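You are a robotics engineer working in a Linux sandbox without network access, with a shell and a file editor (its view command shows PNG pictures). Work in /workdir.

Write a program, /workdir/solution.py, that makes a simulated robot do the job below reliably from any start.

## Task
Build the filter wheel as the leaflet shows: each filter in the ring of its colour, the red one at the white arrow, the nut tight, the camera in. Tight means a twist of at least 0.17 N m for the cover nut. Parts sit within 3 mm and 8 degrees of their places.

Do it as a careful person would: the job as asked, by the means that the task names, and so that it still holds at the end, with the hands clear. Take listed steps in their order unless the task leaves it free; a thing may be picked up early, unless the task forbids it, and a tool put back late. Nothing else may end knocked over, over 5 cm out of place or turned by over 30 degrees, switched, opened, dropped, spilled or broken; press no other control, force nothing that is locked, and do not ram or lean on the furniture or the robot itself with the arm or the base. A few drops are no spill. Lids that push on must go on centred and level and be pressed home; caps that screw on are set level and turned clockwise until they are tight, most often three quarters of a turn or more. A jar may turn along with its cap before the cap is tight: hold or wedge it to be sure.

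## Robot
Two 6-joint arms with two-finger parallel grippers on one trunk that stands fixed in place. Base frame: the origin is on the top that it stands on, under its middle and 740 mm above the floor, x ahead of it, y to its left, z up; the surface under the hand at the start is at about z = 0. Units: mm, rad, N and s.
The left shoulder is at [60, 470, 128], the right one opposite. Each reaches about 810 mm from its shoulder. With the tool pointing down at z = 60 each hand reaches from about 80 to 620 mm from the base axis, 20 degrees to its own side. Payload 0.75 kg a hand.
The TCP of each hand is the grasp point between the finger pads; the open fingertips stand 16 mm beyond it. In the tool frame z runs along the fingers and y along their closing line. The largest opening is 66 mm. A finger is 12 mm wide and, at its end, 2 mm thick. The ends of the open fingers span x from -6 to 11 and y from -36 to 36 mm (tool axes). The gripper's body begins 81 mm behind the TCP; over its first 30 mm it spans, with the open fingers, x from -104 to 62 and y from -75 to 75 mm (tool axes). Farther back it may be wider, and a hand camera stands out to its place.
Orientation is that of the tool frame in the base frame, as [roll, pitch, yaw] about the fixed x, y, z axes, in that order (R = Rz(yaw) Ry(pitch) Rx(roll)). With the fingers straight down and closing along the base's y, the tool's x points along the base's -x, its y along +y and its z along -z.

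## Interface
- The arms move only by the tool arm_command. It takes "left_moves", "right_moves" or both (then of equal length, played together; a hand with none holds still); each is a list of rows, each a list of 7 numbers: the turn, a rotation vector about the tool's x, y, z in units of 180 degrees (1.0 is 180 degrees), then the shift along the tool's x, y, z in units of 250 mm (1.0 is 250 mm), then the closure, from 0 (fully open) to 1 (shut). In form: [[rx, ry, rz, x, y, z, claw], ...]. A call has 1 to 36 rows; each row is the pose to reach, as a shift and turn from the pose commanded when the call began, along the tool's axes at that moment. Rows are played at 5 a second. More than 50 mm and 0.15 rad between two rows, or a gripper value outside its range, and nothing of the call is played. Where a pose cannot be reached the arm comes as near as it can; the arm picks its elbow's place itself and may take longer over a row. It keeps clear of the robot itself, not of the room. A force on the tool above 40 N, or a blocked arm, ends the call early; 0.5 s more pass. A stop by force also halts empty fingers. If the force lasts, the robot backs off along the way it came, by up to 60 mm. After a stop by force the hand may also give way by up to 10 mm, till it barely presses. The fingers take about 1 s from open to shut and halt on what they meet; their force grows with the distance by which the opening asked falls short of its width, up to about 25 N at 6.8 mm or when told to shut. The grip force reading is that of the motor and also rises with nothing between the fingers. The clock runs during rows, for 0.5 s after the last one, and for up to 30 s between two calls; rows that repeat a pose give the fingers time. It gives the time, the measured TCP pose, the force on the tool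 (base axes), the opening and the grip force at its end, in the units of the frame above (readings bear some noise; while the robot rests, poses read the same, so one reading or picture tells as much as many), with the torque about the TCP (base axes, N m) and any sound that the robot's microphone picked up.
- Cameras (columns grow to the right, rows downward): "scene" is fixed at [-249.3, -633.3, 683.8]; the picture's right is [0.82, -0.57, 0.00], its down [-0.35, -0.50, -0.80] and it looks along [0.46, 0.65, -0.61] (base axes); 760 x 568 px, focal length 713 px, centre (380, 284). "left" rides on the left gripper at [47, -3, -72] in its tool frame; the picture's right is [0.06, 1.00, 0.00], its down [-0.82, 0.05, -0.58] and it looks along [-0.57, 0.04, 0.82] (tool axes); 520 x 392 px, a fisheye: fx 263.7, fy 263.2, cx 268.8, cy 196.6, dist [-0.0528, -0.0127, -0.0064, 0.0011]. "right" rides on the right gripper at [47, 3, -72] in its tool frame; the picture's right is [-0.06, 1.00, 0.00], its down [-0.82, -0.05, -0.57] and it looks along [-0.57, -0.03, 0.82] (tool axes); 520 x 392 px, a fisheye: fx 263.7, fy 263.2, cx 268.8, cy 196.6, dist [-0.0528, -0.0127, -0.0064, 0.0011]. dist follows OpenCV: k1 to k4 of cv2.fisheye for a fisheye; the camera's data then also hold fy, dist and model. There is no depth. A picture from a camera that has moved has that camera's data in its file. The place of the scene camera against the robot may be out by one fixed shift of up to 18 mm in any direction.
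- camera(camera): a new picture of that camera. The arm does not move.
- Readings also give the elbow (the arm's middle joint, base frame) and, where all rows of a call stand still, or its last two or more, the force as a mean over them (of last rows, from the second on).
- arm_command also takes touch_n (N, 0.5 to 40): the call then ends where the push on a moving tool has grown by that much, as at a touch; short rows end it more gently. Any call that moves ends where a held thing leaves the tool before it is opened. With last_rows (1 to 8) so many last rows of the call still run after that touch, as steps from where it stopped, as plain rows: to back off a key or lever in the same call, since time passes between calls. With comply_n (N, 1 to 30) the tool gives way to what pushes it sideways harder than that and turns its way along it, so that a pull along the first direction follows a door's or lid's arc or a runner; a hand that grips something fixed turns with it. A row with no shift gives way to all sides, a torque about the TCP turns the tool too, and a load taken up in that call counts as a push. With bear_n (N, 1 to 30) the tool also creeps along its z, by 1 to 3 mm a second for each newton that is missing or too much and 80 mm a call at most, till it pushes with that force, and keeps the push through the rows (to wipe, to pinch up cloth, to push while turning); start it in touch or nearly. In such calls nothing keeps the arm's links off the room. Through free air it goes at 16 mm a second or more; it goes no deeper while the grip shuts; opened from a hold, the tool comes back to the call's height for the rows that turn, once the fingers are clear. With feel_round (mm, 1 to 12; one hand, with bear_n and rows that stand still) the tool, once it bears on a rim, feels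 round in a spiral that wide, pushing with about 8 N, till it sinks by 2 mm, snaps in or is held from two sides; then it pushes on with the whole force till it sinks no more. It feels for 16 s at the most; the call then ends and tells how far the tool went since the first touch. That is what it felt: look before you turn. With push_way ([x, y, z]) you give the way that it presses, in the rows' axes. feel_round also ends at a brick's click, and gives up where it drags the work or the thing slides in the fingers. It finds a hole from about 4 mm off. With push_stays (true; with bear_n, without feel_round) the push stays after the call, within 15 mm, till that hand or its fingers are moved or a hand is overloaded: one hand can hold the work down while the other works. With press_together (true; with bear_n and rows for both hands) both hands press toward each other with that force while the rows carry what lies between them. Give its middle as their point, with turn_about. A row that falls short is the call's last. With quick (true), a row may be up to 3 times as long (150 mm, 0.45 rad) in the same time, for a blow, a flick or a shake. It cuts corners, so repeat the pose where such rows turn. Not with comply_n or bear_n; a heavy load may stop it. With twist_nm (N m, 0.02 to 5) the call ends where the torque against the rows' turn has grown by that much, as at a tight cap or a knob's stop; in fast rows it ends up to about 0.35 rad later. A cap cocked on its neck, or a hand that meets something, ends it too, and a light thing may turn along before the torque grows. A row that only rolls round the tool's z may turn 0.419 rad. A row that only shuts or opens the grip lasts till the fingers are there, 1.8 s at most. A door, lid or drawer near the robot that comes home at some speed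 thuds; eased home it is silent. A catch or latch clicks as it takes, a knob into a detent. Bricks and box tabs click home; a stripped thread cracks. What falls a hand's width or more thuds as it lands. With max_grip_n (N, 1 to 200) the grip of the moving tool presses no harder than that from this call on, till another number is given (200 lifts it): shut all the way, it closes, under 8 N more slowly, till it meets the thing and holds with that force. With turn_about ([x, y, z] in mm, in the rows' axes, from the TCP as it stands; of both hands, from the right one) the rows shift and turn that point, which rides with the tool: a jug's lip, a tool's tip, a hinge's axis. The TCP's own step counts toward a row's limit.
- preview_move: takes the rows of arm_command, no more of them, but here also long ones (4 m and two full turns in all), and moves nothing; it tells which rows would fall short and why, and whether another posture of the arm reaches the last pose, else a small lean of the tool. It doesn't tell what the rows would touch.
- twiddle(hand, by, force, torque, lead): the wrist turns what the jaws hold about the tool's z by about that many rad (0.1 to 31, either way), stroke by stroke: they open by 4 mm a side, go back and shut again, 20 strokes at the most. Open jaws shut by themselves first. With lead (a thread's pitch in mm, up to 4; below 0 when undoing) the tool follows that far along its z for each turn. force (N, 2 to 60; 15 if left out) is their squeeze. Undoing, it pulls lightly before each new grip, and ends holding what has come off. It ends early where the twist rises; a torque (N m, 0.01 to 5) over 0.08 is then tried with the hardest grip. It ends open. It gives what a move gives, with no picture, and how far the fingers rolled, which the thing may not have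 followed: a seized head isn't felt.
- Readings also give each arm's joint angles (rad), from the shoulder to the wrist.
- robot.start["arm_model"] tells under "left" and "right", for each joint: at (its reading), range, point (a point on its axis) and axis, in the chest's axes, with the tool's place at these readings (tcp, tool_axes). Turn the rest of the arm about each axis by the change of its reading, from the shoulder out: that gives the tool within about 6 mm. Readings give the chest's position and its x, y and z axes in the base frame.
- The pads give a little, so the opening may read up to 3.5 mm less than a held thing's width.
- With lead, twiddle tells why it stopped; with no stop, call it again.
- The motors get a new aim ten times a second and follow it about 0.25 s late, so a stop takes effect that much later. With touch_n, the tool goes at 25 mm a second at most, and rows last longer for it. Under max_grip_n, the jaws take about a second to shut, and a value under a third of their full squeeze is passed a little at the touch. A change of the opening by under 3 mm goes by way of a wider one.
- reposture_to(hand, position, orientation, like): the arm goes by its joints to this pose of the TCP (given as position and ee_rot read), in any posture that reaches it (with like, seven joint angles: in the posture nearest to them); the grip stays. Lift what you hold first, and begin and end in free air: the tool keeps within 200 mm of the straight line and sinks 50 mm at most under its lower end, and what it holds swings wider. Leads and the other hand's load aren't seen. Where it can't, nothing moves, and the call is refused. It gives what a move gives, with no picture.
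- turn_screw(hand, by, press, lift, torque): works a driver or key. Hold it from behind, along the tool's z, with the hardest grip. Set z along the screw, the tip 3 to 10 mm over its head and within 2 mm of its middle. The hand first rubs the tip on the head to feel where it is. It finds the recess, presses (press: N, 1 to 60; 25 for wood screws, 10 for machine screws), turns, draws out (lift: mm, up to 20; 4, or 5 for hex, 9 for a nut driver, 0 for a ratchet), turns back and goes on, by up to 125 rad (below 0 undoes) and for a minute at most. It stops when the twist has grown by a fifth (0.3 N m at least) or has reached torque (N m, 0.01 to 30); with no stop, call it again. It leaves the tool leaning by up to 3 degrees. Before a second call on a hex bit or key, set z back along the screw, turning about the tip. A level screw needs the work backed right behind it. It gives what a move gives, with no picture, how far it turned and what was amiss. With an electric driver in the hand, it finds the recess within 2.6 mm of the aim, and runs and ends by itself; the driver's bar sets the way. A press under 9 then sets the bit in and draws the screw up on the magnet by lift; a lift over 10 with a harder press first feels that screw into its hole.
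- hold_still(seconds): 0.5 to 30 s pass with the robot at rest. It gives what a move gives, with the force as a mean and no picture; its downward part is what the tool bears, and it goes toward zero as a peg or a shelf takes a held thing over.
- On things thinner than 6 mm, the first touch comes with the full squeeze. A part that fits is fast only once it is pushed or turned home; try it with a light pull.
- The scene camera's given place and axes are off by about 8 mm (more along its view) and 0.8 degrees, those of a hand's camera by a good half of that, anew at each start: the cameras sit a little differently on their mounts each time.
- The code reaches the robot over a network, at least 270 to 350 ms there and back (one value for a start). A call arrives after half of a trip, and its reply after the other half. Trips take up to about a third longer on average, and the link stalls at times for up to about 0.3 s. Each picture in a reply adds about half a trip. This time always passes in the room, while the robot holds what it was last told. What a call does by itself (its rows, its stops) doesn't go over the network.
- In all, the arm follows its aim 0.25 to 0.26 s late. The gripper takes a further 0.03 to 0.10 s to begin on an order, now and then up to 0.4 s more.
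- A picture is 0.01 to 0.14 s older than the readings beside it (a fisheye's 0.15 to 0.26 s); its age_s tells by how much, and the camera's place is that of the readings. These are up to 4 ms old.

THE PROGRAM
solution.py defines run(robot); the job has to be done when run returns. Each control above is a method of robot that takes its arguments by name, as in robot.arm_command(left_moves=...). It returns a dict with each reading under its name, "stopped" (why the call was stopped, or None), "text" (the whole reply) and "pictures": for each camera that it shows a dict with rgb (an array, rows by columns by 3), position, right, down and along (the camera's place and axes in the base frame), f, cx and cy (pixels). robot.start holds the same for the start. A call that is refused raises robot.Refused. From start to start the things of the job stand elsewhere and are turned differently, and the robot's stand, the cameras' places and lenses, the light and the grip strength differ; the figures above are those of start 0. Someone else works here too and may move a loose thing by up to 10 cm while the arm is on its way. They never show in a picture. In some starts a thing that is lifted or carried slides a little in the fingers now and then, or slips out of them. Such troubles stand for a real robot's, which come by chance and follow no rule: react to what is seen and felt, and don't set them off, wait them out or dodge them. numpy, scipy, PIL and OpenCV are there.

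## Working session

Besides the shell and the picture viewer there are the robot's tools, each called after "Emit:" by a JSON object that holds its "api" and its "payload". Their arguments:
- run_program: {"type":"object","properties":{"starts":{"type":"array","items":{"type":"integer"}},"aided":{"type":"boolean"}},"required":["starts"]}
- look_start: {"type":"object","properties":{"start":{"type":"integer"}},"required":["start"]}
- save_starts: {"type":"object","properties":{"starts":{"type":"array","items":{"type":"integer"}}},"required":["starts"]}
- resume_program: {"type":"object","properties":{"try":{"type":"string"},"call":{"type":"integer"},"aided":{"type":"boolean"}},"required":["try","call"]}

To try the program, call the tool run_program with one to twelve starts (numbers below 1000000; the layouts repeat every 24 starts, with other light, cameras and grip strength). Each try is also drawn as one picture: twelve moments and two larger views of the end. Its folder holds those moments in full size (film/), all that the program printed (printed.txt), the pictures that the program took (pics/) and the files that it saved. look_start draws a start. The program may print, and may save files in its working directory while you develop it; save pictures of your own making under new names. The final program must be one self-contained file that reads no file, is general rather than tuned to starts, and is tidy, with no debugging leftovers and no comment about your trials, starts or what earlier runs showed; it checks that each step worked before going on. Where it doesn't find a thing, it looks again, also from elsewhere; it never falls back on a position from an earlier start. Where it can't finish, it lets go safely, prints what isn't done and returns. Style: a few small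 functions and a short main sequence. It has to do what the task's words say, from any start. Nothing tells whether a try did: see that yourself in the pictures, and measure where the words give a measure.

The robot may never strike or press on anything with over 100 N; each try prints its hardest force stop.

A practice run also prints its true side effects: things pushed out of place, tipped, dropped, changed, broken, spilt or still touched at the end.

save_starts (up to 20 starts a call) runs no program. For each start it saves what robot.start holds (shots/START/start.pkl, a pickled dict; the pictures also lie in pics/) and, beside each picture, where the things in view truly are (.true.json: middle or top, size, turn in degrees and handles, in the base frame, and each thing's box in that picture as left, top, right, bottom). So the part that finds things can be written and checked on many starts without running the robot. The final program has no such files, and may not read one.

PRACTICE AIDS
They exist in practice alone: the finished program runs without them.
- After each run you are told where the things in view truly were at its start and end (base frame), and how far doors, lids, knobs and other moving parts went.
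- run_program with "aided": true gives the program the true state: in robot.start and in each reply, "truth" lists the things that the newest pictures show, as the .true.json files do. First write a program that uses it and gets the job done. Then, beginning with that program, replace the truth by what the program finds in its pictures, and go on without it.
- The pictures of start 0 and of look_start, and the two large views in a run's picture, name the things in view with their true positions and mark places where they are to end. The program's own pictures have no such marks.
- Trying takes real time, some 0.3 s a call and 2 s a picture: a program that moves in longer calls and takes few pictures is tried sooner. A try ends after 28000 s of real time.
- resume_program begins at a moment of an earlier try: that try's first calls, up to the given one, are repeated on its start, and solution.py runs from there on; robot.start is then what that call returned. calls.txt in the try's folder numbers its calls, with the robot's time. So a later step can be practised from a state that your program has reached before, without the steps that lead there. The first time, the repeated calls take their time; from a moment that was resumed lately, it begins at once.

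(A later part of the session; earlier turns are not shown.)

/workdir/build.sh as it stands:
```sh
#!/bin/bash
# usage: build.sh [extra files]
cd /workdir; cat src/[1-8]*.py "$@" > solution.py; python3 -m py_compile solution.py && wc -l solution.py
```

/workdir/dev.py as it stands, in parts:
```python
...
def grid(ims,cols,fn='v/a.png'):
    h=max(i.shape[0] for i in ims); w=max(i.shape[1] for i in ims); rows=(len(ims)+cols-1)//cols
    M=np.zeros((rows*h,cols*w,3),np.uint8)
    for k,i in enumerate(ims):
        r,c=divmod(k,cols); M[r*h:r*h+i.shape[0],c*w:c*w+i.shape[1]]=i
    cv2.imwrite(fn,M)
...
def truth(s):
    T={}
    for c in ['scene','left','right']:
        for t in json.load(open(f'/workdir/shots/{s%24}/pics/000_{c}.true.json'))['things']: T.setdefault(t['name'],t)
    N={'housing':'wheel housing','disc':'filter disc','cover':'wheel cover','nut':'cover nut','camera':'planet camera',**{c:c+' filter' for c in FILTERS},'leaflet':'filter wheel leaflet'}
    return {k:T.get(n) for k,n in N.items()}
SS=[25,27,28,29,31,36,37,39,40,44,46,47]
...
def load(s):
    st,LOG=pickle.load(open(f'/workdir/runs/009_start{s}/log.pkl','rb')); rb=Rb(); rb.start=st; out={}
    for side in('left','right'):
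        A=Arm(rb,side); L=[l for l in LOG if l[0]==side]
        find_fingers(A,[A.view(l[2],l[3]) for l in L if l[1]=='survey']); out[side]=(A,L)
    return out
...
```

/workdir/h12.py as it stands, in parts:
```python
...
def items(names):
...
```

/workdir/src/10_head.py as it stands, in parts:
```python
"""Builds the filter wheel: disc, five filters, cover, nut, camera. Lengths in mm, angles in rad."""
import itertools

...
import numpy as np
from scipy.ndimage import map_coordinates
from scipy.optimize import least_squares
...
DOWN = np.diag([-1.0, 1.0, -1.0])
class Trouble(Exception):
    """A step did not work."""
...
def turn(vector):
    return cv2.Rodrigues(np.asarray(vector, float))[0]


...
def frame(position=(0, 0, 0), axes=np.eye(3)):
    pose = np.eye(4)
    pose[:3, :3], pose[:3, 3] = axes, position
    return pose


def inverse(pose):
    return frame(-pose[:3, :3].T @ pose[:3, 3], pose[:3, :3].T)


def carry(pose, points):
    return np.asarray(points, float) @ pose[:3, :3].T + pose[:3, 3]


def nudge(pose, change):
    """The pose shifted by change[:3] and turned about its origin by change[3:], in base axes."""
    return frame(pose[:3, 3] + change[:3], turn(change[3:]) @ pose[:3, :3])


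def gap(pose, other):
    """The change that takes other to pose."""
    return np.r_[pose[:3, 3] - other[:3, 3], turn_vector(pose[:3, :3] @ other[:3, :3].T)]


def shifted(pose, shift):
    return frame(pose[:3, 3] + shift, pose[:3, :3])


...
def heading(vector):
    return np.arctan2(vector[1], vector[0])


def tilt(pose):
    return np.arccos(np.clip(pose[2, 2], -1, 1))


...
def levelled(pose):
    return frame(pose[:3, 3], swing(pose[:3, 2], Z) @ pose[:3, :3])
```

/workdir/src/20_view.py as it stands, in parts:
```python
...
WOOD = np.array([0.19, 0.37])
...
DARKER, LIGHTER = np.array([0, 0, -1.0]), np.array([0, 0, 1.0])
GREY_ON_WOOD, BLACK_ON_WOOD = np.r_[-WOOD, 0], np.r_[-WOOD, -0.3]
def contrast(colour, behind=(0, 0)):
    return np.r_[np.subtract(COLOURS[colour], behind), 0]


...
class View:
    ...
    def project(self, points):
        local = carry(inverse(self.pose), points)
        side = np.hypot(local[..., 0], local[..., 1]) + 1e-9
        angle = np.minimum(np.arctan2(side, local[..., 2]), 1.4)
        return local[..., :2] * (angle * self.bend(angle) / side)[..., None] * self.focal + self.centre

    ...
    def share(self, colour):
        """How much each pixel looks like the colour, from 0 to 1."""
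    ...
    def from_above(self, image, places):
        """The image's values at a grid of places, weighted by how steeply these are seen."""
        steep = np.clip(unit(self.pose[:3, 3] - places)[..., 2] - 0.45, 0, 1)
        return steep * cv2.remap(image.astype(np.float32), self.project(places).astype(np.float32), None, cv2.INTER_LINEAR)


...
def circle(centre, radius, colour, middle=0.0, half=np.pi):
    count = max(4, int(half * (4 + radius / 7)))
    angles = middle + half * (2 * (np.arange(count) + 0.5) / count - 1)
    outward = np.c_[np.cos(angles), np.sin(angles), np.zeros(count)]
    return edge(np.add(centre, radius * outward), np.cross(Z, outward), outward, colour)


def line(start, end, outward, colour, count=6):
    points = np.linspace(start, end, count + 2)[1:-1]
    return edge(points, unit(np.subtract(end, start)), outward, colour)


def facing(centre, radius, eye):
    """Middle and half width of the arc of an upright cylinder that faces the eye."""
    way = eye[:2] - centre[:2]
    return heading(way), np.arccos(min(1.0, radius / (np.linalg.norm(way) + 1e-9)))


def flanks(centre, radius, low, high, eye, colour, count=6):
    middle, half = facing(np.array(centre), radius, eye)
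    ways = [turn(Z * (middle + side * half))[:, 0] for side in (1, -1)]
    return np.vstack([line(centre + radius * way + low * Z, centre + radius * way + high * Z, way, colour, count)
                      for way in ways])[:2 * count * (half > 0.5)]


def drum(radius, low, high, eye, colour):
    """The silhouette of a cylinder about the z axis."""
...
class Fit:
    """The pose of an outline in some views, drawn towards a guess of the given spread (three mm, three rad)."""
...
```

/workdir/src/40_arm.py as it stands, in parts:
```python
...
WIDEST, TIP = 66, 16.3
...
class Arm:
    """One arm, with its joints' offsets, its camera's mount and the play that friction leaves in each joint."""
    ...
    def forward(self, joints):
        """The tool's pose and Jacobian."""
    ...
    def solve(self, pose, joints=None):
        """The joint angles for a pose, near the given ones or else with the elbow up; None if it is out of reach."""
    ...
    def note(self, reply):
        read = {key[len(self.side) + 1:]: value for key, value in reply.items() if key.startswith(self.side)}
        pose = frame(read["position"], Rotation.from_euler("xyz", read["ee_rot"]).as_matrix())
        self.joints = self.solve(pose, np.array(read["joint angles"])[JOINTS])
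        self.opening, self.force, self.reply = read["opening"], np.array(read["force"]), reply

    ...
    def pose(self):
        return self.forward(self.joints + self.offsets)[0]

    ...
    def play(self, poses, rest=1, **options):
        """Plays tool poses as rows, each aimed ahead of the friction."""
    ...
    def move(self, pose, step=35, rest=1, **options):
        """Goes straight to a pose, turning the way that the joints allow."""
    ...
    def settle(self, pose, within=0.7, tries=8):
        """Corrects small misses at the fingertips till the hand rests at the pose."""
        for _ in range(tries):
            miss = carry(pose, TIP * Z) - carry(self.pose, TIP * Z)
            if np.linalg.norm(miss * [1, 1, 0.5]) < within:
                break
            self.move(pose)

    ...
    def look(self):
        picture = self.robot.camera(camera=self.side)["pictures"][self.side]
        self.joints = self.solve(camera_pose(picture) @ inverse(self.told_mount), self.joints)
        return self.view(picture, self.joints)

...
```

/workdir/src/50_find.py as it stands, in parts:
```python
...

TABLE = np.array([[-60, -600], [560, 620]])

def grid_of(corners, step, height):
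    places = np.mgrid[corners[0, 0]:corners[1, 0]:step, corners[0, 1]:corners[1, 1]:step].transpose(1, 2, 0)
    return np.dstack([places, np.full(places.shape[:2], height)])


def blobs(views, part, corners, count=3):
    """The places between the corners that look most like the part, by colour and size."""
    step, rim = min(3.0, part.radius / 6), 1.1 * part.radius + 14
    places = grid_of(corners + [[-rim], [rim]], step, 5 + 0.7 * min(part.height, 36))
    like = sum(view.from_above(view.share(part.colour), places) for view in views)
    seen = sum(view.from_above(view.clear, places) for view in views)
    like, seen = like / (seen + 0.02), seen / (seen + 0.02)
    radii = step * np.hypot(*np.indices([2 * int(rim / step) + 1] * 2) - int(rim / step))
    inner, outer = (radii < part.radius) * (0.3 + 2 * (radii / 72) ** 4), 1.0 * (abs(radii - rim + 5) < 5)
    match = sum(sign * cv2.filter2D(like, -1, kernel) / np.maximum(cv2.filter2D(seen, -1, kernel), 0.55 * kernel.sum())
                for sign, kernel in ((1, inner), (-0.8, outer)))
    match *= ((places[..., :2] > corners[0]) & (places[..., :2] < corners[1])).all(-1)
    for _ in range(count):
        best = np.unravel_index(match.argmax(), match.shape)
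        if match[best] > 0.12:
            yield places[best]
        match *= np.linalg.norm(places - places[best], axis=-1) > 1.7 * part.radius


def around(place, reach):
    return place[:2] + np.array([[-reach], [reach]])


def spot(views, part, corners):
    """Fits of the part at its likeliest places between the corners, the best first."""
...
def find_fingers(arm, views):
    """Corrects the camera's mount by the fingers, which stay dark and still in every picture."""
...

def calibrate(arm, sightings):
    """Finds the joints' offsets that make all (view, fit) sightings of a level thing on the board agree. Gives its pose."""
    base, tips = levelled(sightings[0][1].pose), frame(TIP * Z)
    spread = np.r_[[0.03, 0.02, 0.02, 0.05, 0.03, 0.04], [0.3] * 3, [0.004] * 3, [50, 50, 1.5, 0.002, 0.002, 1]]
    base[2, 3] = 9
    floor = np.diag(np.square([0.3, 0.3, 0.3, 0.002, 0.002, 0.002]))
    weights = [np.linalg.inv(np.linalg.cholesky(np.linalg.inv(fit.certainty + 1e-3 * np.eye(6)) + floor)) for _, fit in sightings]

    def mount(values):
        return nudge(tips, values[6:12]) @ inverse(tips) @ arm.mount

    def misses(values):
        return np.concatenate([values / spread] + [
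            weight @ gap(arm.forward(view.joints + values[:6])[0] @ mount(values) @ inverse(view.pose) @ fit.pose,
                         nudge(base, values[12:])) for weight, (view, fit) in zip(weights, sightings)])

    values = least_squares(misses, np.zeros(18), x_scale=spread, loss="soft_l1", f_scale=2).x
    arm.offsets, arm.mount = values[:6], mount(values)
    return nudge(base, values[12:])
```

View /workdir/v/a.png

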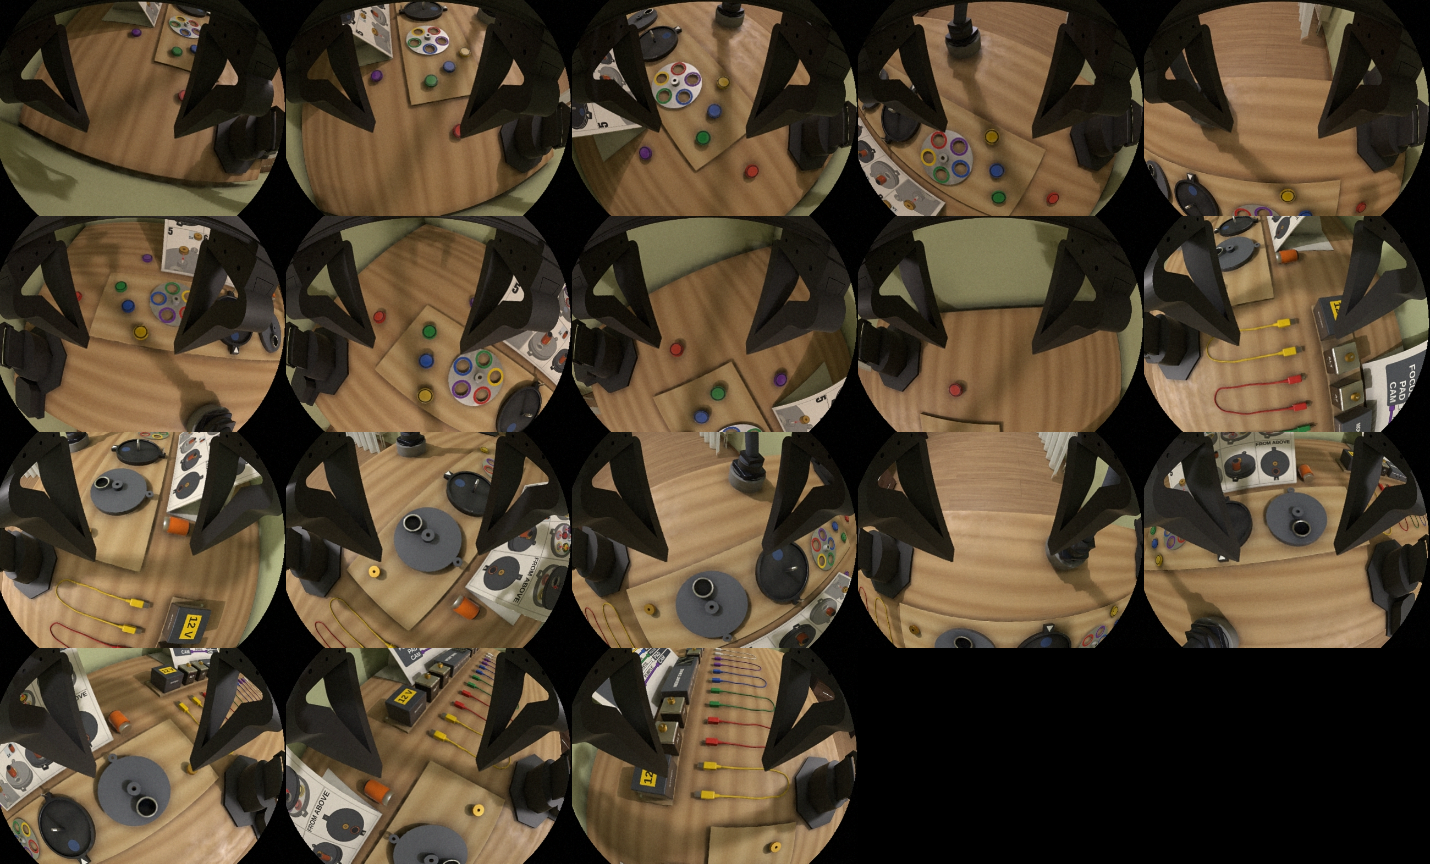

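```bash
cd /workdir && cat > src/30_shapes.py <<'E'
# ---------------------------------------------------------------- the parts
# Each part's frame has its origin in the middle of its underside. The white arrow, the red ring and the port lie along -x.

FILTERS = ("red", "yellow", "green", "blue", "purple")
RINGS = {colour: turn(Z * k * 2 * np.pi / 5) @ [-42, 0, 6] for k, colour in enumerate(FILTERS)}
PORT = np.array([-42, 0, 29.5])
FINGER = np.array([[8.5, 0, 16.5], [-2, 0, 16.5], [8.5, 2, 16.5], [-29, 7, -57], [17, 22, -26], [21, 45, -33], [-29, 45, -57]])


def finger_shape(eye):
    """The edges of the open fingers, in the tool frame."""
    parts = []
    for mirror in ([1, 1, 1], [1, -1, 1]):
        corners = np.array([[8.5, 33, 16.7], [-1.8, 32.87, 16.5], [-28.56, 40.45, -56.5], [7.9, 35.6, 16.1], [15.7, 51, -20.9]])
        near, far, root, back, shoulder = corners * mirror
        parts += [line(near, far, -Y * mirror, DARKER, 5), line(far, root, -Y * mirror, DARKER, 14),
                  line(back, shoulder, X, DARKER, 10)]
    return np.vstack(parts)


def housing_shape(eye):
    middle, half = facing(np.zeros(3), 72, eye)
    arrow = np.array([[-73.85, 0, 17.2], [-88.6, 8.5, 17.2], [-88.6, -8.5, 17.2]])
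    rim = np.vstack([circle(17 * Z, 72, BLACK_ON_WOOD, middle + np.pi, np.pi - half),
                     circle(0 * Z, 71.5, BLACK_ON_WOOD, middle, half)[:99 * (half > 0.3)]])
    return np.vstack([rim[abs(rim[:, 1]) > 16], circle([-42, 0, 10.1], 14, contrast("blue")),
                      flanks(np.zeros(3), 3.8, 15, 38, eye, LIGHTER), flanks(np.zeros(3), 3.1, 45, 57, eye, LIGHTER)]
                     + [line(arrow[k], arrow[k - 1], arrow.mean(0) - arrow[k - 2], LIGHTER, 5) for k in range(3)])


def disc_shape(eye):
    parts = [circle(6 * Z, 63, GREY_ON_WOOD), circle(21 * Z, 4.15, DARKER)]
    for colour, centre in RINGS.items():
        parts += [circle(centre, 20.3, contrast(colour)), circle(centre, 14.35, -contrast(colour, WOOD / 2))]
    return np.vstack(parts)


def cover_shape(eye):
    middle, half = facing(np.zeros(3), 72, eye)
    rim = np.vstack([circle(17.3 * Z, 72, GREY_ON_WOOD, middle + np.pi, np.pi - half),
                     circle(0 * Z, 72, GREY_ON_WOOD, middle, half)[:99 * (half > 0.3)]])
    return np.vstack([rim[rim[:, 0] < 71], circle(31 * Z, 4.3, DARKER), circle(PORT, 19.5, LIGHTER),
                      circle(PORT, 16.25, DARKER), circle([81, 0, 17.3], 9.7, GREY_ON_WOOD, 0, 2.2),
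                      circle([81, 0, 17.3], 3.3, -GREY_ON_WOOD)])


def filter_shape(colour):
    def shape(eye):
        rings = [circle(12.5 * Z, 14.6, DARKER), circle(12.5 * Z, 12.27, LIGHTER)]
        return np.vstack([drum(16.07, 4.07, 10.2, eye, contrast(colour, WOOD))] + rings * int(eye[2] > 20))
    return shape


def nut_shape(eye):
    brass = contrast("brass", WOOD)
    boss = np.vstack([drum(7.5, 0, 3, eye, brass)[:99 * int(eye[2] < 4)], circle(0 * Z, 3.17, DARKER)[:99 * int(eye[2] < -20)]])
    return np.vstack([drum(12.44, 4.1, 15, eye, brass), circle(15 * Z, 3.17, DARKER) if eye[2] > 35 else boss])


def camera_shape(eye):
    cap = circle(60 * Z, 15.4, -contrast("orange")) if eye[2] > 90 else drum(15.4, 57, 60, eye, BLACK_ON_WOOD)
    nose = flanks(np.zeros(3), 15.7, 0, 11, eye, GREY_ON_WOOD, 4)[:99 * int(eye[2] < 90)]
    return np.vstack([drum(18.4, 12.1, 55.9, eye, contrast("orange", WOOD)), cap, nose])


class Part:
    """A round part: its look, its bulk as (x, radius, height) cylinders, the (width, height) of its grip,
    the (tilt, number of headings) in which it may lie, and where it was last seen."""

    def __init__(self, name, colour, shape, bulk, grip, lies):
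        self.name, self.colour, self.shape, self.bulk, self.grip, self.lies = name, colour, shape, bulk, grip, lies
        self.radius, self.height = bulk[0][1:]
        self.round = len(bulk) == 1
        self.pose, self.spread = None, np.array([10, 10, 8] + [min(0.25, 5 / self.radius)] * 2 + [0.4])

    def middle(self, pose=None):
        return carry(self.pose if pose is None else pose, self.height / 2 * Z)

    def guesses(self, place):
        for angle, count in self.lies:
            height = 5 + self.height / 2 * abs(np.cos(angle)) + self.radius * np.sin(angle) * (angle > 1)
            for step in range(count):
                axes = turn(Z * step * 2 * np.pi / count) @ turn(Y * angle)
                yield frame(place + (height - place[2]) * Z - axes[:, 2] * self.height / 2, axes)


def all_parts():
    upright_or_lying = [(0, 1), (np.pi / 2, 12)]
    parts = [Part("housing", "not wood", housing_shape, [(0, 72, 17), (0, 6, 59), (81.5, 6, 41), (-81, 10, 17)], None, [(0, 12)]),
             Part("disc", "not wood", disc_shape, [(0, 63, 6), (0, 8, 21)], (20, 9.5), [(0, 16)]),
             Part("cover", "not wood", cover_shape, [(0, 72, 17.3), (-42, 19.5, 29.5), (81, 10, 17.3)], (26, 20.5), [(0, 16)]),
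             Part("nut", "brass", nut_shape, [(0, 12.5, 15)], (25, 7), upright_or_lying),
             Part("camera", "orange", camera_shape, [(0, 18.5, 60)], (37, 36), upright_or_lying)]
    parts += [Part(colour, colour, filter_shape(colour), [(0, 16, 12.5)], (32, 6.3), [(0, 1), (0.5, 6)]) for colour in FILTERS]
    return {part.name: part for part in parts}


E
python3 - <<'E'
import re
s=open('/workdir/src/50_find.py').read()
i=s.index('def calibrate(')
s=s[:i]+'''def calibrate(arms, sightings):
    """Finds the joints' offsets and cameras' mounts with which all (arm, view, fit) sightings of the housing agree. Gives its pose."""
    base, tips = levelled(sightings[0][2].pose), frame(TIP * Z)
    base[2, 3] = BOARD
    spread = np.array([[0.03, 0.02, 0.02, 0.05, 0.03, 0.04] + [0.3] * 3 + [0.004] * 3] * 2 + [[50, 50, 1.5, 0.002, 0.002, 1] * 2])
    floor = np.diag(np.square([0.3, 0.3, 0.3, 0.002, 0.002, 0.002]))
    weights = [np.linalg.inv(np.linalg.cholesky(np.linalg.inv(fit.certainty + 1e-3 * np.eye(6)) + floor)) for _, _, fit in sightings]

    def unpack(values):
        *rows, last = values.reshape(3, 12) * spread
        return {arm: (row[:6], nudge(tips, row[6:]) @ inverse(tips) @ arm.mount) for arm, row in zip(arms, rows)}, nudge(base, last[:6])

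    def misses(values):
        trial, housing = unpack(values)
        return np.concatenate([values] + [
            weight @ gap(arm.forward(view.joints + trial[arm][0])[0] @ trial[arm][1] @ inverse(view.pose) @ fit.pose, housing)
            for weight, (arm, view, fit) in zip(weights, sightings)])

    found, housing = unpack(least_squares(misses, np.zeros(36), loss="soft_l1", f_scale=2, ftol=1e-5).x)
    for arm in arms:
        arm.offsets, arm.mount = found[arm]
    return housing


'''
s=s.replace("TABLE = np.array([[-60, -600], [560, 620]])","TABLE, BOARD = np.array([[-60, -600], [560, 620]]), 9")
open('/workdir/src/50_find.py','w').write(s)
E
cat > k2.py <<'E'
from dev import *
from multiprocessing import Pool
def job(s):
    D=load(s); P=all_parts(); arms=[D['left'][0],D['right'][0]]; S=[]; t0=time.time(); CV=[]
    for side,(A,L) in D.items():
        V=[A.view(l[2],l[3]) for l in L if l[1]=='survey']
        H=max((f for v in V[3:7] for f in spot([v],P['housing'],np.array([[120,-200],[400,220]]))),key=lambda f:f.score).pose
        for l in L:
            if l[1]!='cal': continue
            v=A.view(l[2],l[3]); CV.append((A,v)); fs=spot([v],P['housing'],around(H[:3,3],45))
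            if fs and fs[0].score>0.62: S.append((A,v,fs[0]))
    t1=time.time(); n=len(S); H=calibrate(arms,S); t2=time.time()
    for k in range(2):
        S=[(A,A.view(v.picture,v.joints)) for A,v in CV]; S=[(A,v,Fit([v],housing_shape,H,P['housing'].spread)) for A,v in S]
        if k==0: H=calibrate(arms,[x for x in S if x[2].score>0.55])
    E=[gap(f.pose,H)*[1,1,1,57,57,57] for A,v,f in S]
    out=f'{s} n{n} {min(f.score for A,v,f in S):.2f} sd {np.std(E,0)} H {H[:3,3].round(1)} {np.degrees(heading(H[:3,0])):.1f} true {truth(s)["housing"] and truth(s)["housing"]["centre"]} t {t1-t0:.0f} {t2-t1:.1f}'
    W={}
    for side,(A,L) in D.items():
        V=[A.view(l[2],l[3]) for l in L if l[1]=='survey']; W[side]=V
    G=grid_of(np.array([[300,-520],[620,520]]),3,0); V=W['left']+W['right']
    seen=sum(v.from_above(v.clear,G) for v in V)
    rgb=sum(v.from_above(v.clear,G)[...,None]*cv2.remap(v.rgb,v.project(G).astype(np.float32),None,1) for v in V)/(seen[...,None]+1e-3)
    nw=sum(v.from_above(v.share('not wood'),G) for v in V)/(seen+.02)
    wh=sum(v.from_above(v.share('not wood')*(v.tone[...,2]>-0.4),G) for v in V)/(seen+.02)
    im=np.vstack([np.uint8(rgb[...,::-1])[::-1,::-1],np.uint8(255*np.dstack([wh,wh,nw]))[::-1,::-1]])
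    return out,{side:(A.offsets,A.mount,H) for side,(A,L) in D.items()},im
if __name__=='__main__':
    R=Pool(2).map(job,SS); print('\n'.join(r[0] for r in R)); pickle.dump({s:r[1] for s,r in zip(SS,R)},open('cal3.pkl','wb')); grid([r[2] for r in R],4)
E
export OMP_NUM_THREADS=1; time python3 k2.py
```

```text
25 n11 0.47 sd [0.11 0.13 0.18 0.15 0.17 0.15] H [261.9  57.6   7.4] -0.1 true [264.0, 60.0, 39.0] t 14 2.0
27 n12 0.50 sd [0.15 0.15 0.21 0.2  0.17 0.16] H [260.8 -41.9   7.7] -0.0 true [265.0, -40.0, 39.0] t 15 2.5
28 n13 0.49 sd [0.13 0.13 0.28 0.23 0.14 0.18] H [264.4 -42.6   7.2] -0.8 true [264.0, -40.0, 39.0] t 15 2.2
29 n13 0.51 sd [0.1  0.19 0.26 0.2  0.1  0.18] H [270.5  59.4   7.8] 0.2 true [264.0, 60.0, 39.0] t 15 2.9
31 n13 0.50 sd [0.18 0.11 0.18 0.16 0.1  0.19] H [273.9 -38.5   7.1] 0.4 true [265.0, -40.0, 39.0] t 15 2.5
36 n12 0.50 sd [0.14 0.19 0.26 0.2  0.15 0.2 ] H [258.7  10.    6.6] 0.2 true [264.0, 10.0, 39.0] t 16 2.0
37 n11 0.52 sd [0.17 0.2  0.27 0.27 0.34 0.21] H [263.9  56.4   7.3] 0.2 true [264.0, 60.0, 39.0] t 14 2.3
39 n9 0.46 sd [0.25 0.16 0.15 0.23 0.23 0.18] H [256.7 -37.4   7.5] 0.9 true [265.0, -40.0, 39.0] t 15 2.1
40 n12 0.48 sd [0.34 0.14 0.18 0.42 0.21 0.21] H [271.7 -39.4   7.7] 0.5 true [264.0, -40.0, 39.0] t 14 2.6
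44 n13 0.49 sd [0.14 0.13 0.29 0.33 0.18 0.13] H [267.1  63.1   7.7] 0.7 true None t 13 2.4
46 n13 0.47 sd [0.14 0.16 0.25 0.2  0.18 0.12] H [270.6 -37.4   7.4] 0.6 true [265.0, -40.0, 39.0] t 14 3.0
47 n13 0.49 sd [0.1  0.15 0.18 0.2  0.15 0.18] H [264.6 -41.5   7.5] -0.7 true [264.0, -40.0, 39.0] t 15 2.7
real	2m19.954s
user	4m21.086s
sys	0m2.233s
```

View /workdir/v/a.png

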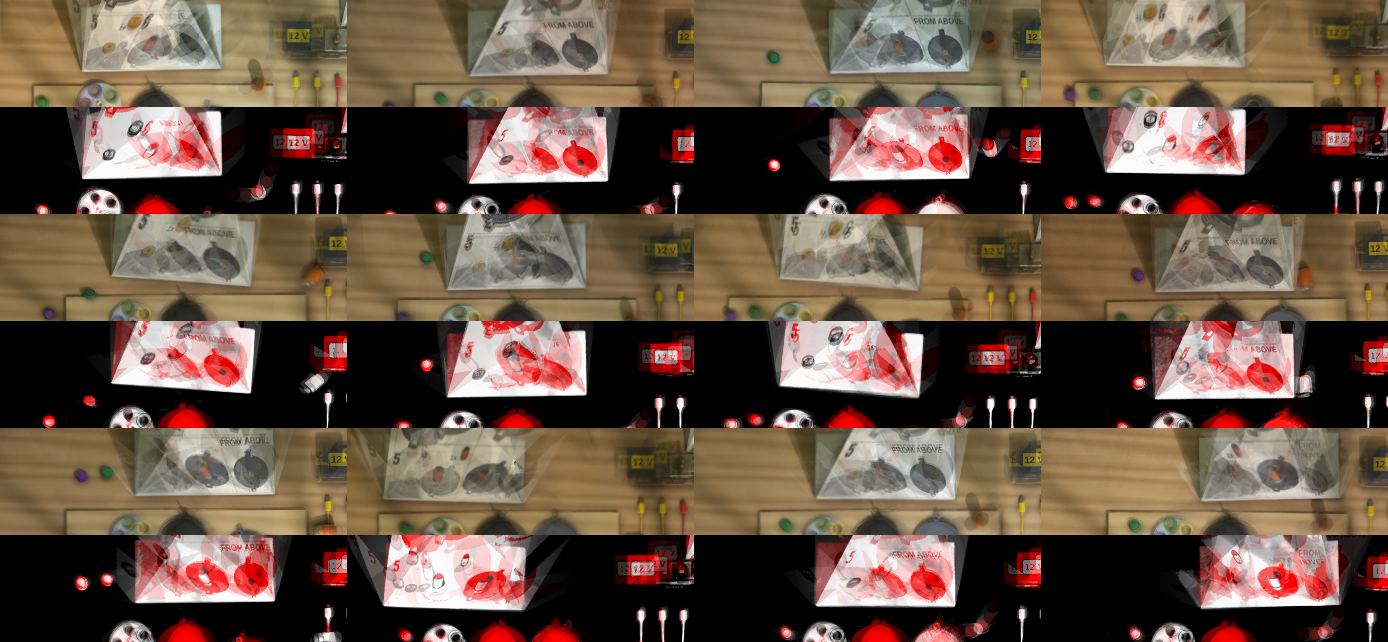

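```bash
cd /workdir && cat > src/60_plan.py <<'E'
# ---------------------------------------------------------------- planning

SPINS = np.arange(24) * np.pi / 12
CRUISE = 125


@functools.cache
def hand_points(opening):
    """Points on the fingers, the gripper's body, its camera and the wrist, in the tool frame."""
    blades = [[x, side * (opening / 2 + y), TIP - back] for back in [*range(0, 20, 4), *range(20, 75, 8)] for side in (1, -1)
              for x in np.linspace(-2 - 0.37 * back, 8.5 + 0.2 * back, 4) for y in (back / 10, np.interp(back, [0, 42, 50], [2, 22, 45]))]
    return np.vstack([blades, [*itertools.product(np.linspace(-104, 62, 8), np.linspace(-75, 75, 7), (-81, -111))],
                      [*itertools.product((45, 65, 78), (-22, 0, 22), (-64,))], [*itertools.product((-45, 45), (-45, 45), (-160, -200, -240))]])


def grip_pose(part, spin, lean):
    """The tool's pose in the part's frame when it pinches the part's axis."""
    axes = turn(Z * spin) @ turn(Y * lean) @ DOWN
    pinch = np.array([0 if part.name == "nut" and not lean else 3, 0, TIP - 4 * abs(np.sin(lean))])
    return frame(part.grip[1] * Z - axes @ pinch, axes)


def gaze(arm, place, roll, lean, side, offset):
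    """The pose that has the place at this offset in the tool frame; roll and leans count from the arm's own bearing."""
    axes = turn(Z * heading(place - arm.pivots[1])) @ turn([side * arm.sign, -lean, 0]) @ turn(Z * roll * arm.sign) @ DOWN
    return frame(place - axes @ offset, axes)


def lookout(arm, bearing=0.1, roll=0.0):
    """A pose high over the table on a circle round the shoulder."""
    place = arm.pivots[1] * [1, 1, 0] + turn(Z * bearing * arm.sign) @ [310, 0, 230]
    return frame(place, turn(Z * (bearing + roll) * arm.sign) @ turn(Y * 0.25) @ DOWN)


class Bench:
    """The arms, the parts and what else stands in the way."""
    ground = grid_of(TABLE + [[-200], [200]], 4, 0)

    def __init__(self, robot):
        self.arms, self.parts = [Arm(robot, "left"), Arm(robot, "right")], all_parts()
        self.housing, self.heights = self.parts["housing"], np.zeros(self.ground.shape[:2])

    def map_clutter(self, views):
        """Takes each wide thing behind the board for a wedge that rises away from the robot, as the leaflet does."""
        taken = fuse(views, "not wood", self.ground)[0] > 0.7
        for part in self.parts.values():
            if part.pose is not None:
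                taken &= np.linalg.norm((self.ground - part.middle())[..., :2], axis=-1) > part.radius
        taken &= self.ground[..., 0] > self.housing.pose[0, 3] + 105
        taken = binary_opening(binary_closing(taken, np.ones((3, 3))), np.ones((3, 3)))
        taken = binary_opening(binary_fill_holes(taken), np.ones((12, 18)))
        run = 4 * np.cumsum(np.maximum.accumulate(taken), 0)
        self.heights = maximum_filter((run > 0) * np.minimum(45 + 2 * run, 270), 5)

    def intrusion(self, points):
        """How deep each point lies in something, or below zero how far it is from the nearest thing."""
        cells = np.clip((points[:, :2] - self.ground[0, 0, :2]) / 4 + 0.5, 0, np.subtract(self.heights.shape, 1)).astype(int)
        depths = [self.heights[cells[:, 0], cells[:, 1]] - points[:, 2],
                  ([100, 360, 0] - carry(inverse(self.housing.pose), points) * [1, 1, 0] * np.sign(carry(inverse(self.housing.pose), points))
                   - np.outer(points[:, 2] - self.housing.pose[2, 3], Z)).min(1)]
        solids = [(np.eye(4), [(0, 52, 110), (0, 35, 900)])] + [(frame(arm.pivots[1] * [1, 1, 0]), [(0, 80, 150)]) for arm in self.arms]
        for pose, bulk in solids + [(part.pose, part.bulk) for part in self.parts.values() if part.pose is not None]:
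            x, y, z = carry(inverse(pose), points).T
            depths += [np.minimum(radius - np.hypot(x - middle, y), height / 2 - abs(z - height / 2)) for middle, radius, height in bulk]
        return np.max(depths, 0)

    def crowding(self, pose, opening):
        """By how much the hand comes nearer to something than it should."""
        points = hand_points(opening)
        return (self.intrusion(carry(pose, points)) + np.minimum(2 + 0.1 * (TIP - points[:, 2]), 12)).max()

    def cost(self, arm, pose, opening=WIDEST):
        """How awkward a pose is: crowded, leaning, far off or near the joints' limits. From 30 on it is not to be used."""
        crowding, wrist = self.crowding(pose, opening), carry(pose, -200 * Z) - arm.pivots[1]
        cost = (5 * max(crowding, 0) + 0.2 * max(crowding + 6, 0) + 2 * (1 + pose[2, 2])
                + np.interp(np.linalg.norm(wrist), [540, 575, 595, 605], [0, 2, 10, 30]) + max(170 - np.hypot(*wrist[:2]), 0) / 2)
        joints = arm.solve(pose) if cost < 30 else None
        if joints is None:
            return max(cost, 30) + 70
        margin = min(abs(joints[4]) - 0.2, *(joints - arm.limits[:, 0]), *(arm.limits[:, 1] - joints))
        return cost + 200 * max(0.2 - margin, 0) + 0.15 * joints[5] ** 2 + joints[3] ** 2

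    def easiest(self, arm, poses, opening=WIDEST):
        return min(poses, key=lambda pose: self.cost(arm, pose, opening))

    def plan_grip(self, arm, part, seat, leans):
        """The grip that best suits both where the part lies and its seat, with its cost."""
        options = []
        for lean in {*leans, *np.negative(leans)}:
            grips = [grip_pose(part, spin, lean) for spin in SPINS]
            takes, puts = (np.array([self.cost(arm, pose @ grip, part.grip[0] + 12) for grip in grips]) for pose in (part.pose, seat))
            options += zip(takes + (puts.min() if part.round else puts) + 12 * lean ** 2, grips)
        return min(options, key=lambda option: option[0])

    def free_place(self, arm):
        """The roomiest place on the arm's half of the board."""
        places = carry(self.housing.pose, [[x, y * arm.sign, 0] for x in (-60, -30, 0, 30) for y in range(130, 320, 20)])
        others = [(part.middle(), part.radius) for part in self.parts.values() if part.pose is not None]
        return frame(max(places, key=lambda place: min(np.linalg.norm(place - middle) - radius for middle, radius in others)))

    def travel(self, arm, pose):
        """Goes up, across and down to a pose, by way of the board if the straight way is crowded."""
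        start, end = (shifted(at, Z * max(0, CRUISE - at[2, 3])) for at in (arm.pose, pose))
        way = [start, end]
        if max(self.crowding(frame(start[:3, 3] + share * (end - start)[:3, 3], (start, end)[int(share > 0.5)][:3, :3]), WIDEST)
               for share in np.linspace(0.15, 0.85, 6)) > 0:
            way.insert(1, gaze(arm, self.housing.middle() + [-30, 200 * arm.sign, 0], 0, 0, 0, 150 * Z))
            LOG("detour")  #D
        for stop in way + [pose]:
            if np.linalg.norm(gap(stop, arm.pose) * [1, 1, 1, 100, 100, 100]) > 8 or stop is pose:
                if arm.move(stop, rest=int(stop is pose)):
                    raise Trouble(f"the {arm.side} hand was stopped on its way: {arm.reply['stopped']}")


E
python3 - <<'E'
s=open('/workdir/src/50_find.py').read()
s=s.replace('''def blobs(''','''def fuse(views, colour, places):
    """How much each place of a grid looks like the colour over all views, and whether it is seen."""
    seen = sum(view.from_above(view.clear, places) for view in views)
    return sum(view.from_above(view.share(colour), places) for view in views) / (seen + 0.02), seen / (seen + 0.02)


def blobs(''')
s=s.replace('''    like = sum(view.from_above(view.share(part.colour), places) for view in views)
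    seen = sum(view.from_above(view.clear, places) for view in views)
    like, seen = like / (seen + 0.02), seen / (seen + 0.02)
''','''    like, seen = fuse(views, part.colour, places)
''')
open('/workdir/src/50_find.py','w').write(s)
s=open('/workdir/src/10_head.py').read()
s=s.replace("import itertools","import functools\nimport itertools").replace("from scipy.ndimage import map_coordinates","from scipy.ndimage import binary_closing, binary_fill_holes, binary_opening, map_coordinates, maximum_filter")
open('/workdir/src/10_head.py','w').write(s)
E
cat > src/70_look.py <<'E'
# ---------------------------------------------------------------- looking

SWEEP = [(0.2, -1.57), (-0.25, -1.57), (-0.7, -1.57), (-1.15, -1.57), (-1.6, -1.57), (-1.4, 1.57), (-0.95, 1.57), (-0.5, 1.57), (-0.05, 1.57)]
GAZES = [(0, 0.3, 0, 190), (1, 0.5, -0.2, 130), (2, 0.2, 0.2, 120), (0, 0.1, 0, 115), (-2, 0.2, -0.2, 120), (-1, 0.5, 0.2, 130), (0, 0.3, 0, 120)]
MIDDLE = np.array([[120, -200], [400, 220]])


def look_from(arm, poses):
    views = []
    for pose in poses:
        arm.move(pose)
        views.append(arm.look())
    return views


def sweep(arm):
    return look_from(arm, [lookout(arm, *stop) for stop in SWEEP])


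def survey(bench):
    """Looks over the table with both hands, calibrates both arms on the housing and notes where everything is."""
    housing, wide, close, sightings = bench.housing, [], [], []
    bench.arms[1].move(lookout(bench.arms[1], roll=-1.57))
    for arm in bench.arms:
        views = sweep(arm)
        find_fingers(arm, views)
        wide += [(arm, view) for view in views]
        fits = [fit for view in views[3:7] for fit in spot([arm.view(view.picture, view.joints)], housing, MIDDLE)]
        place = max(fits, key=lambda fit: fit.score).pose[:3, 3] * [1, 1, 0] + BOARD * Z
        for view in look_from(arm, [gaze(arm, place, *angles, distance * Z) for *angles, distance in GAZES]):
            close.append((arm, view))
            sightings += [(arm, view, fit) for fit in spot([view], housing, around(place, 45))[:1] if fit.score > 0.62]
        arm.move(shifted(arm.pose, 60 * Z), rest=0)
        arm.move(lookout(arm), rest=0)
    housing.pose = calibrate(bench.arms, sightings)
    close = [(arm, arm.view(view.picture, view.joints)) for arm, view in close]
    sightings = [(arm, view, Fit([view], housing.shape, housing.pose, housing.spread)) for arm, view in close]
    housing.pose = calibrate(bench.arms, [sighting for sighting in sightings if sighting[2].score > 0.55])
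    views = [arm.view(view.picture, view.joints) for arm, view in wide]
    for part in bench.parts.values():
        if part is not housing:
            part.leads = [fit.pose for fit in spot(views, part, TABLE)]
            part.pose = part.leads[0] if part.leads else None
            LOG("lead", part.name, *[ERR(bench, part, pose) for pose in part.leads])  #D
    bench.map_clutter(views)


def inspect(bench, arm, part, pose):
    """Looks at a place from two sides. Gives the views and the part's best fit there, if any."""
    place, views = part.middle(pose), []
    for rolls, offset in (((-0.6, 0, 0.6), (-30, 0, 105)), ((-2, -1.2, 1.2, 2), (3, 0, 75))):
        offset = offset + Z * max(part.radius / 2, part.height / 2 - 5)
        bench.travel(arm, bench.easiest(arm, [gaze(arm, place, roll, lean, side, offset) for roll in rolls
                                              for lean in (0, 0.3, -0.25) for side in (0, 0.3, -0.3)]))
        views.append(arm.look())
    fits = spot(views, part, around(place, 45))
    return views, fits[0] if fits else None


def in_hand(arm, part, guess, spread=(1.5, 0.4, 1.5, 0.02, 0.1, 0.04)):
    """The fit of the held part in the tool frame."""
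    view = arm.look()
    view.pose = arm.mount
    fit = Fit([view], part.shape, guess, np.array(spread), 3)
    SHOT("hand", view, part, fit)  #D
    LOG("in hand", part.name, "%.2f" % fit.score, gap(fit.pose, guess) * [1, 1, 1, 57, 57, 57], "open", arm.opening)  #D
    return fit


E
cat > dbg.py <<'E'


import os, pickle, time
np.set_printoptions(suppress=True, precision=1, linewidth=200)
_N = {'housing': 'wheel housing', 'disc': 'filter disc', 'cover': 'wheel cover', 'nut': 'cover nut', 'camera': 'planet camera', **{c: c + ' filter' for c in FILTERS}}
_T, _S, _C = {}, [], [0, 0.0]
_F = open('log.txt', 'w', buffering=1)
def LOG(*a):
    print('%4d %4.0f' % tuple(_C), *[('%.1f' % x if isinstance(x, float) else x) for x in a], file=_F)
def ERR(bench, part, pose):
    c = carry(pose, Z * {'disc': 10.5, 'cover': 15.5, 'housing': 29.5}.get(part.name, part.height / 2))
    t, h = _T.get(_N[part.name]), _T.get('wheel housing')
    s = 'tilt %.1f' % np.degrees(tilt(pose))
    if t is None or h is None: return '%s %s' % (c, s)
    H = bench.housing.pose
    c = carry(frame([264.6, h['centre'][1], 9]) @ inverse(H), c)
    return 'err %s %s/%d' % (c - t['centre'], s, t['tilt'])
def TRUE(name):
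    t = _T.get(_N[name]); return t and (t['centre'], t['yaw'], t['tilt'], t['foot_top_z'])
def SHOT(tag, view, part, fit):
    _S.append((_C[0], tag, part.name, view.picture, view.pose, view.clear, None if fit is None else (fit.pose, fit.score)))
class _Robot:
    def __init__(self, robot):
        self._r, self.start, self.Refused = robot, robot.start, robot.Refused
        for t in robot.start.get('truth', []): _T[t['name']] = t
    def __getattr__(self, name):
        def call(**k):
            _C[0] += 1
            r = getattr(self._r, name)(**k)
            for t in r.get('truth') or []: _T[t['name']] = t
            _C[1] = r.get('clock', _C[1])
            if r.get('stopped') or name not in ('arm_command', 'camera') or 'feel_round' in k or 'sound' in r['text'].lower() or 'hear' in r['text'].lower():
                LOG('   >', name, r.get('stopped'), '|', ' '.join(l for l in r['text'].split('\n') if not l.startswith(('left_', 'right_', 'chest', 'clock')))[:400])
            return r
        return call
_run = run
def run(robot):
    t0 = time.process_time()
    try: _run(_Robot(robot))
    finally:
        LOG('cpu', time.process_time() - t0); pickle.dump(_S, open('shots.pkl', 'wb'))
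E
cat > e7.py <<'E'
def seat_of(bench, part):
    H = bench.housing.pose
    if part.name in FILTERS: return bench.parts["disc"].pose @ frame(RINGS[part.name] - 4 * Z)
    if part.name == "camera": return bench.parts["cover"].pose @ frame(PORT - 12 * Z)
    return H @ frame(Z * {"disc": 9.3, "cover": 16.2, "nut": 47.2}[part.name])


def run(robot):
    bench = Bench(robot)
    survey(bench)
    pickle.dump(bench.heights, open('heights.pkl', 'wb'))
    for name in ["disc", "purple", "blue", "green", "yellow", "red"]:
        part = bench.parts[name]; arm = bench.arms[0]
        LOG('=====', name)
        views, fit = inspect(bench, arm, part, part.pose)
        part.pose = fit.pose; LOG('seen %.2f' % fit.score, ERR(bench, part, fit.pose))
        seat = seat_of(bench, part)
        cost, grip = bench.plan_grip(arm, part, seat, (0, 0.15, 0.3, 0.45))
        LOG('cost', cost, 'lean', np.degrees(np.pi - tilt(grip)))
        bench.travel(arm, part.pose @ grip @ frame(-45 * Z))
        views.append(arm.look())
        fit = Fit(views, part.shape, part.pose, part.spread * [1, 1, 1, 1, 1, 1e-3 if part.round else 1], 3)
        part.pose = fit.pose; LOG('hover %.2f' % fit.score, ERR(bench, part, fit.pose)); SHOT('hover', views[-1], part, fit)
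        arm.grip(part.grip[0] + 12)
        tool = part.pose @ grip
        arm.move(tool @ frame(-15 * Z), step=10); arm.settle(tool @ frame(-15 * Z), 1.2)
        arm.move(tool, step=5); arm.settle(tool, 0.7)
        LOG('at grip', gap(arm.pose, tool) * [1, 1, 1, 57, 57, 57])
        guess = inverse(arm.pose) @ part.pose
        arm.grip(0); LOG('gripped', arm.opening, arm.reply['left_grip_force'])
        guess = shifted(guess, -Y * carry(guess, part.grip[1] * Z)[1])
        part.pose = None
        arm.move(shifted(arm.pose, 35 * Z), step=10)
        held = in_hand(arm, part, guess).pose
        if part.round:
            seat = min((seat @ frame(axes=turn(Z * spin)) for spin in SPINS), key=lambda s: bench.cost(arm, s @ inverse(held), 44))
        entry = 49.7 if name == 'disc' else 4
        tool = seat @ inverse(held)
        bench.travel(arm, shifted(tool, (entry + 25) * Z))
        held = in_hand(arm, part, held).pose
        tool = seat @ inverse(held)
        arm.move(shifted(tool, (entry + 5) * Z), step=6); arm.settle(shifted(tool, (entry + 5) * Z), 0.4)
        LOG('over seat', gap(arm.pose @ held, seat) * [1, 1, 1, 57, 57, 57], arm.force); arm.look(); LOG(TRUE(name))
        for h in np.arange(entry, -5, -4):
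            arm.play([shifted(tool, (h + k) * Z) for k in (2, 0)])
            LOG('  h', h, gap(arm.pose @ held, seat) * [1, 1, 1, 57, 57, 57], arm.force)
            if gap(arm.pose @ held, seat)[2] > h + 3.5:
                r = robot.arm_command(left_moves=[[0, 0, 0, 0, 0, 0, 1]] * 3, bear_n=8, feel_round=4, push_way=(arm.pose[:3, :3].T @ -Z).tolist()); arm.note(r)
                LOG('  felt', gap(arm.pose @ held, seat) * [1, 1, 1, 57, 57, 57], arm.force)
                if gap(arm.pose @ held, seat)[2] < 2: break
        held = in_hand(arm, part, held).pose; LOG(TRUE(name), 'now', gap(arm.pose @ held, seat) * [1, 1, 1, 57, 57, 57])
        arm.grip(part.grip[0] + 12); LOG('released', gap(arm.pose @ held, seat) * [1, 1, 1, 57, 57, 57])
        arm.move(arm.pose @ frame(-60 * Z), step=12); arm.grip(WIDEST)
        view = arm.look(); fit = Fit([view], part.shape, seat, part.spread, 4); SHOT('after', view, part, fit)
        part.pose = fit.pose
        LOG('after %.2f' % fit.score, gap(fit.pose, seat) * [1, 1, 1, 57, 57, 57], TRUE(name), TRUE('disc'), TRUE('housing'))
E
./build.sh e7.py dbg.py
```

```text
844 solution.py
```

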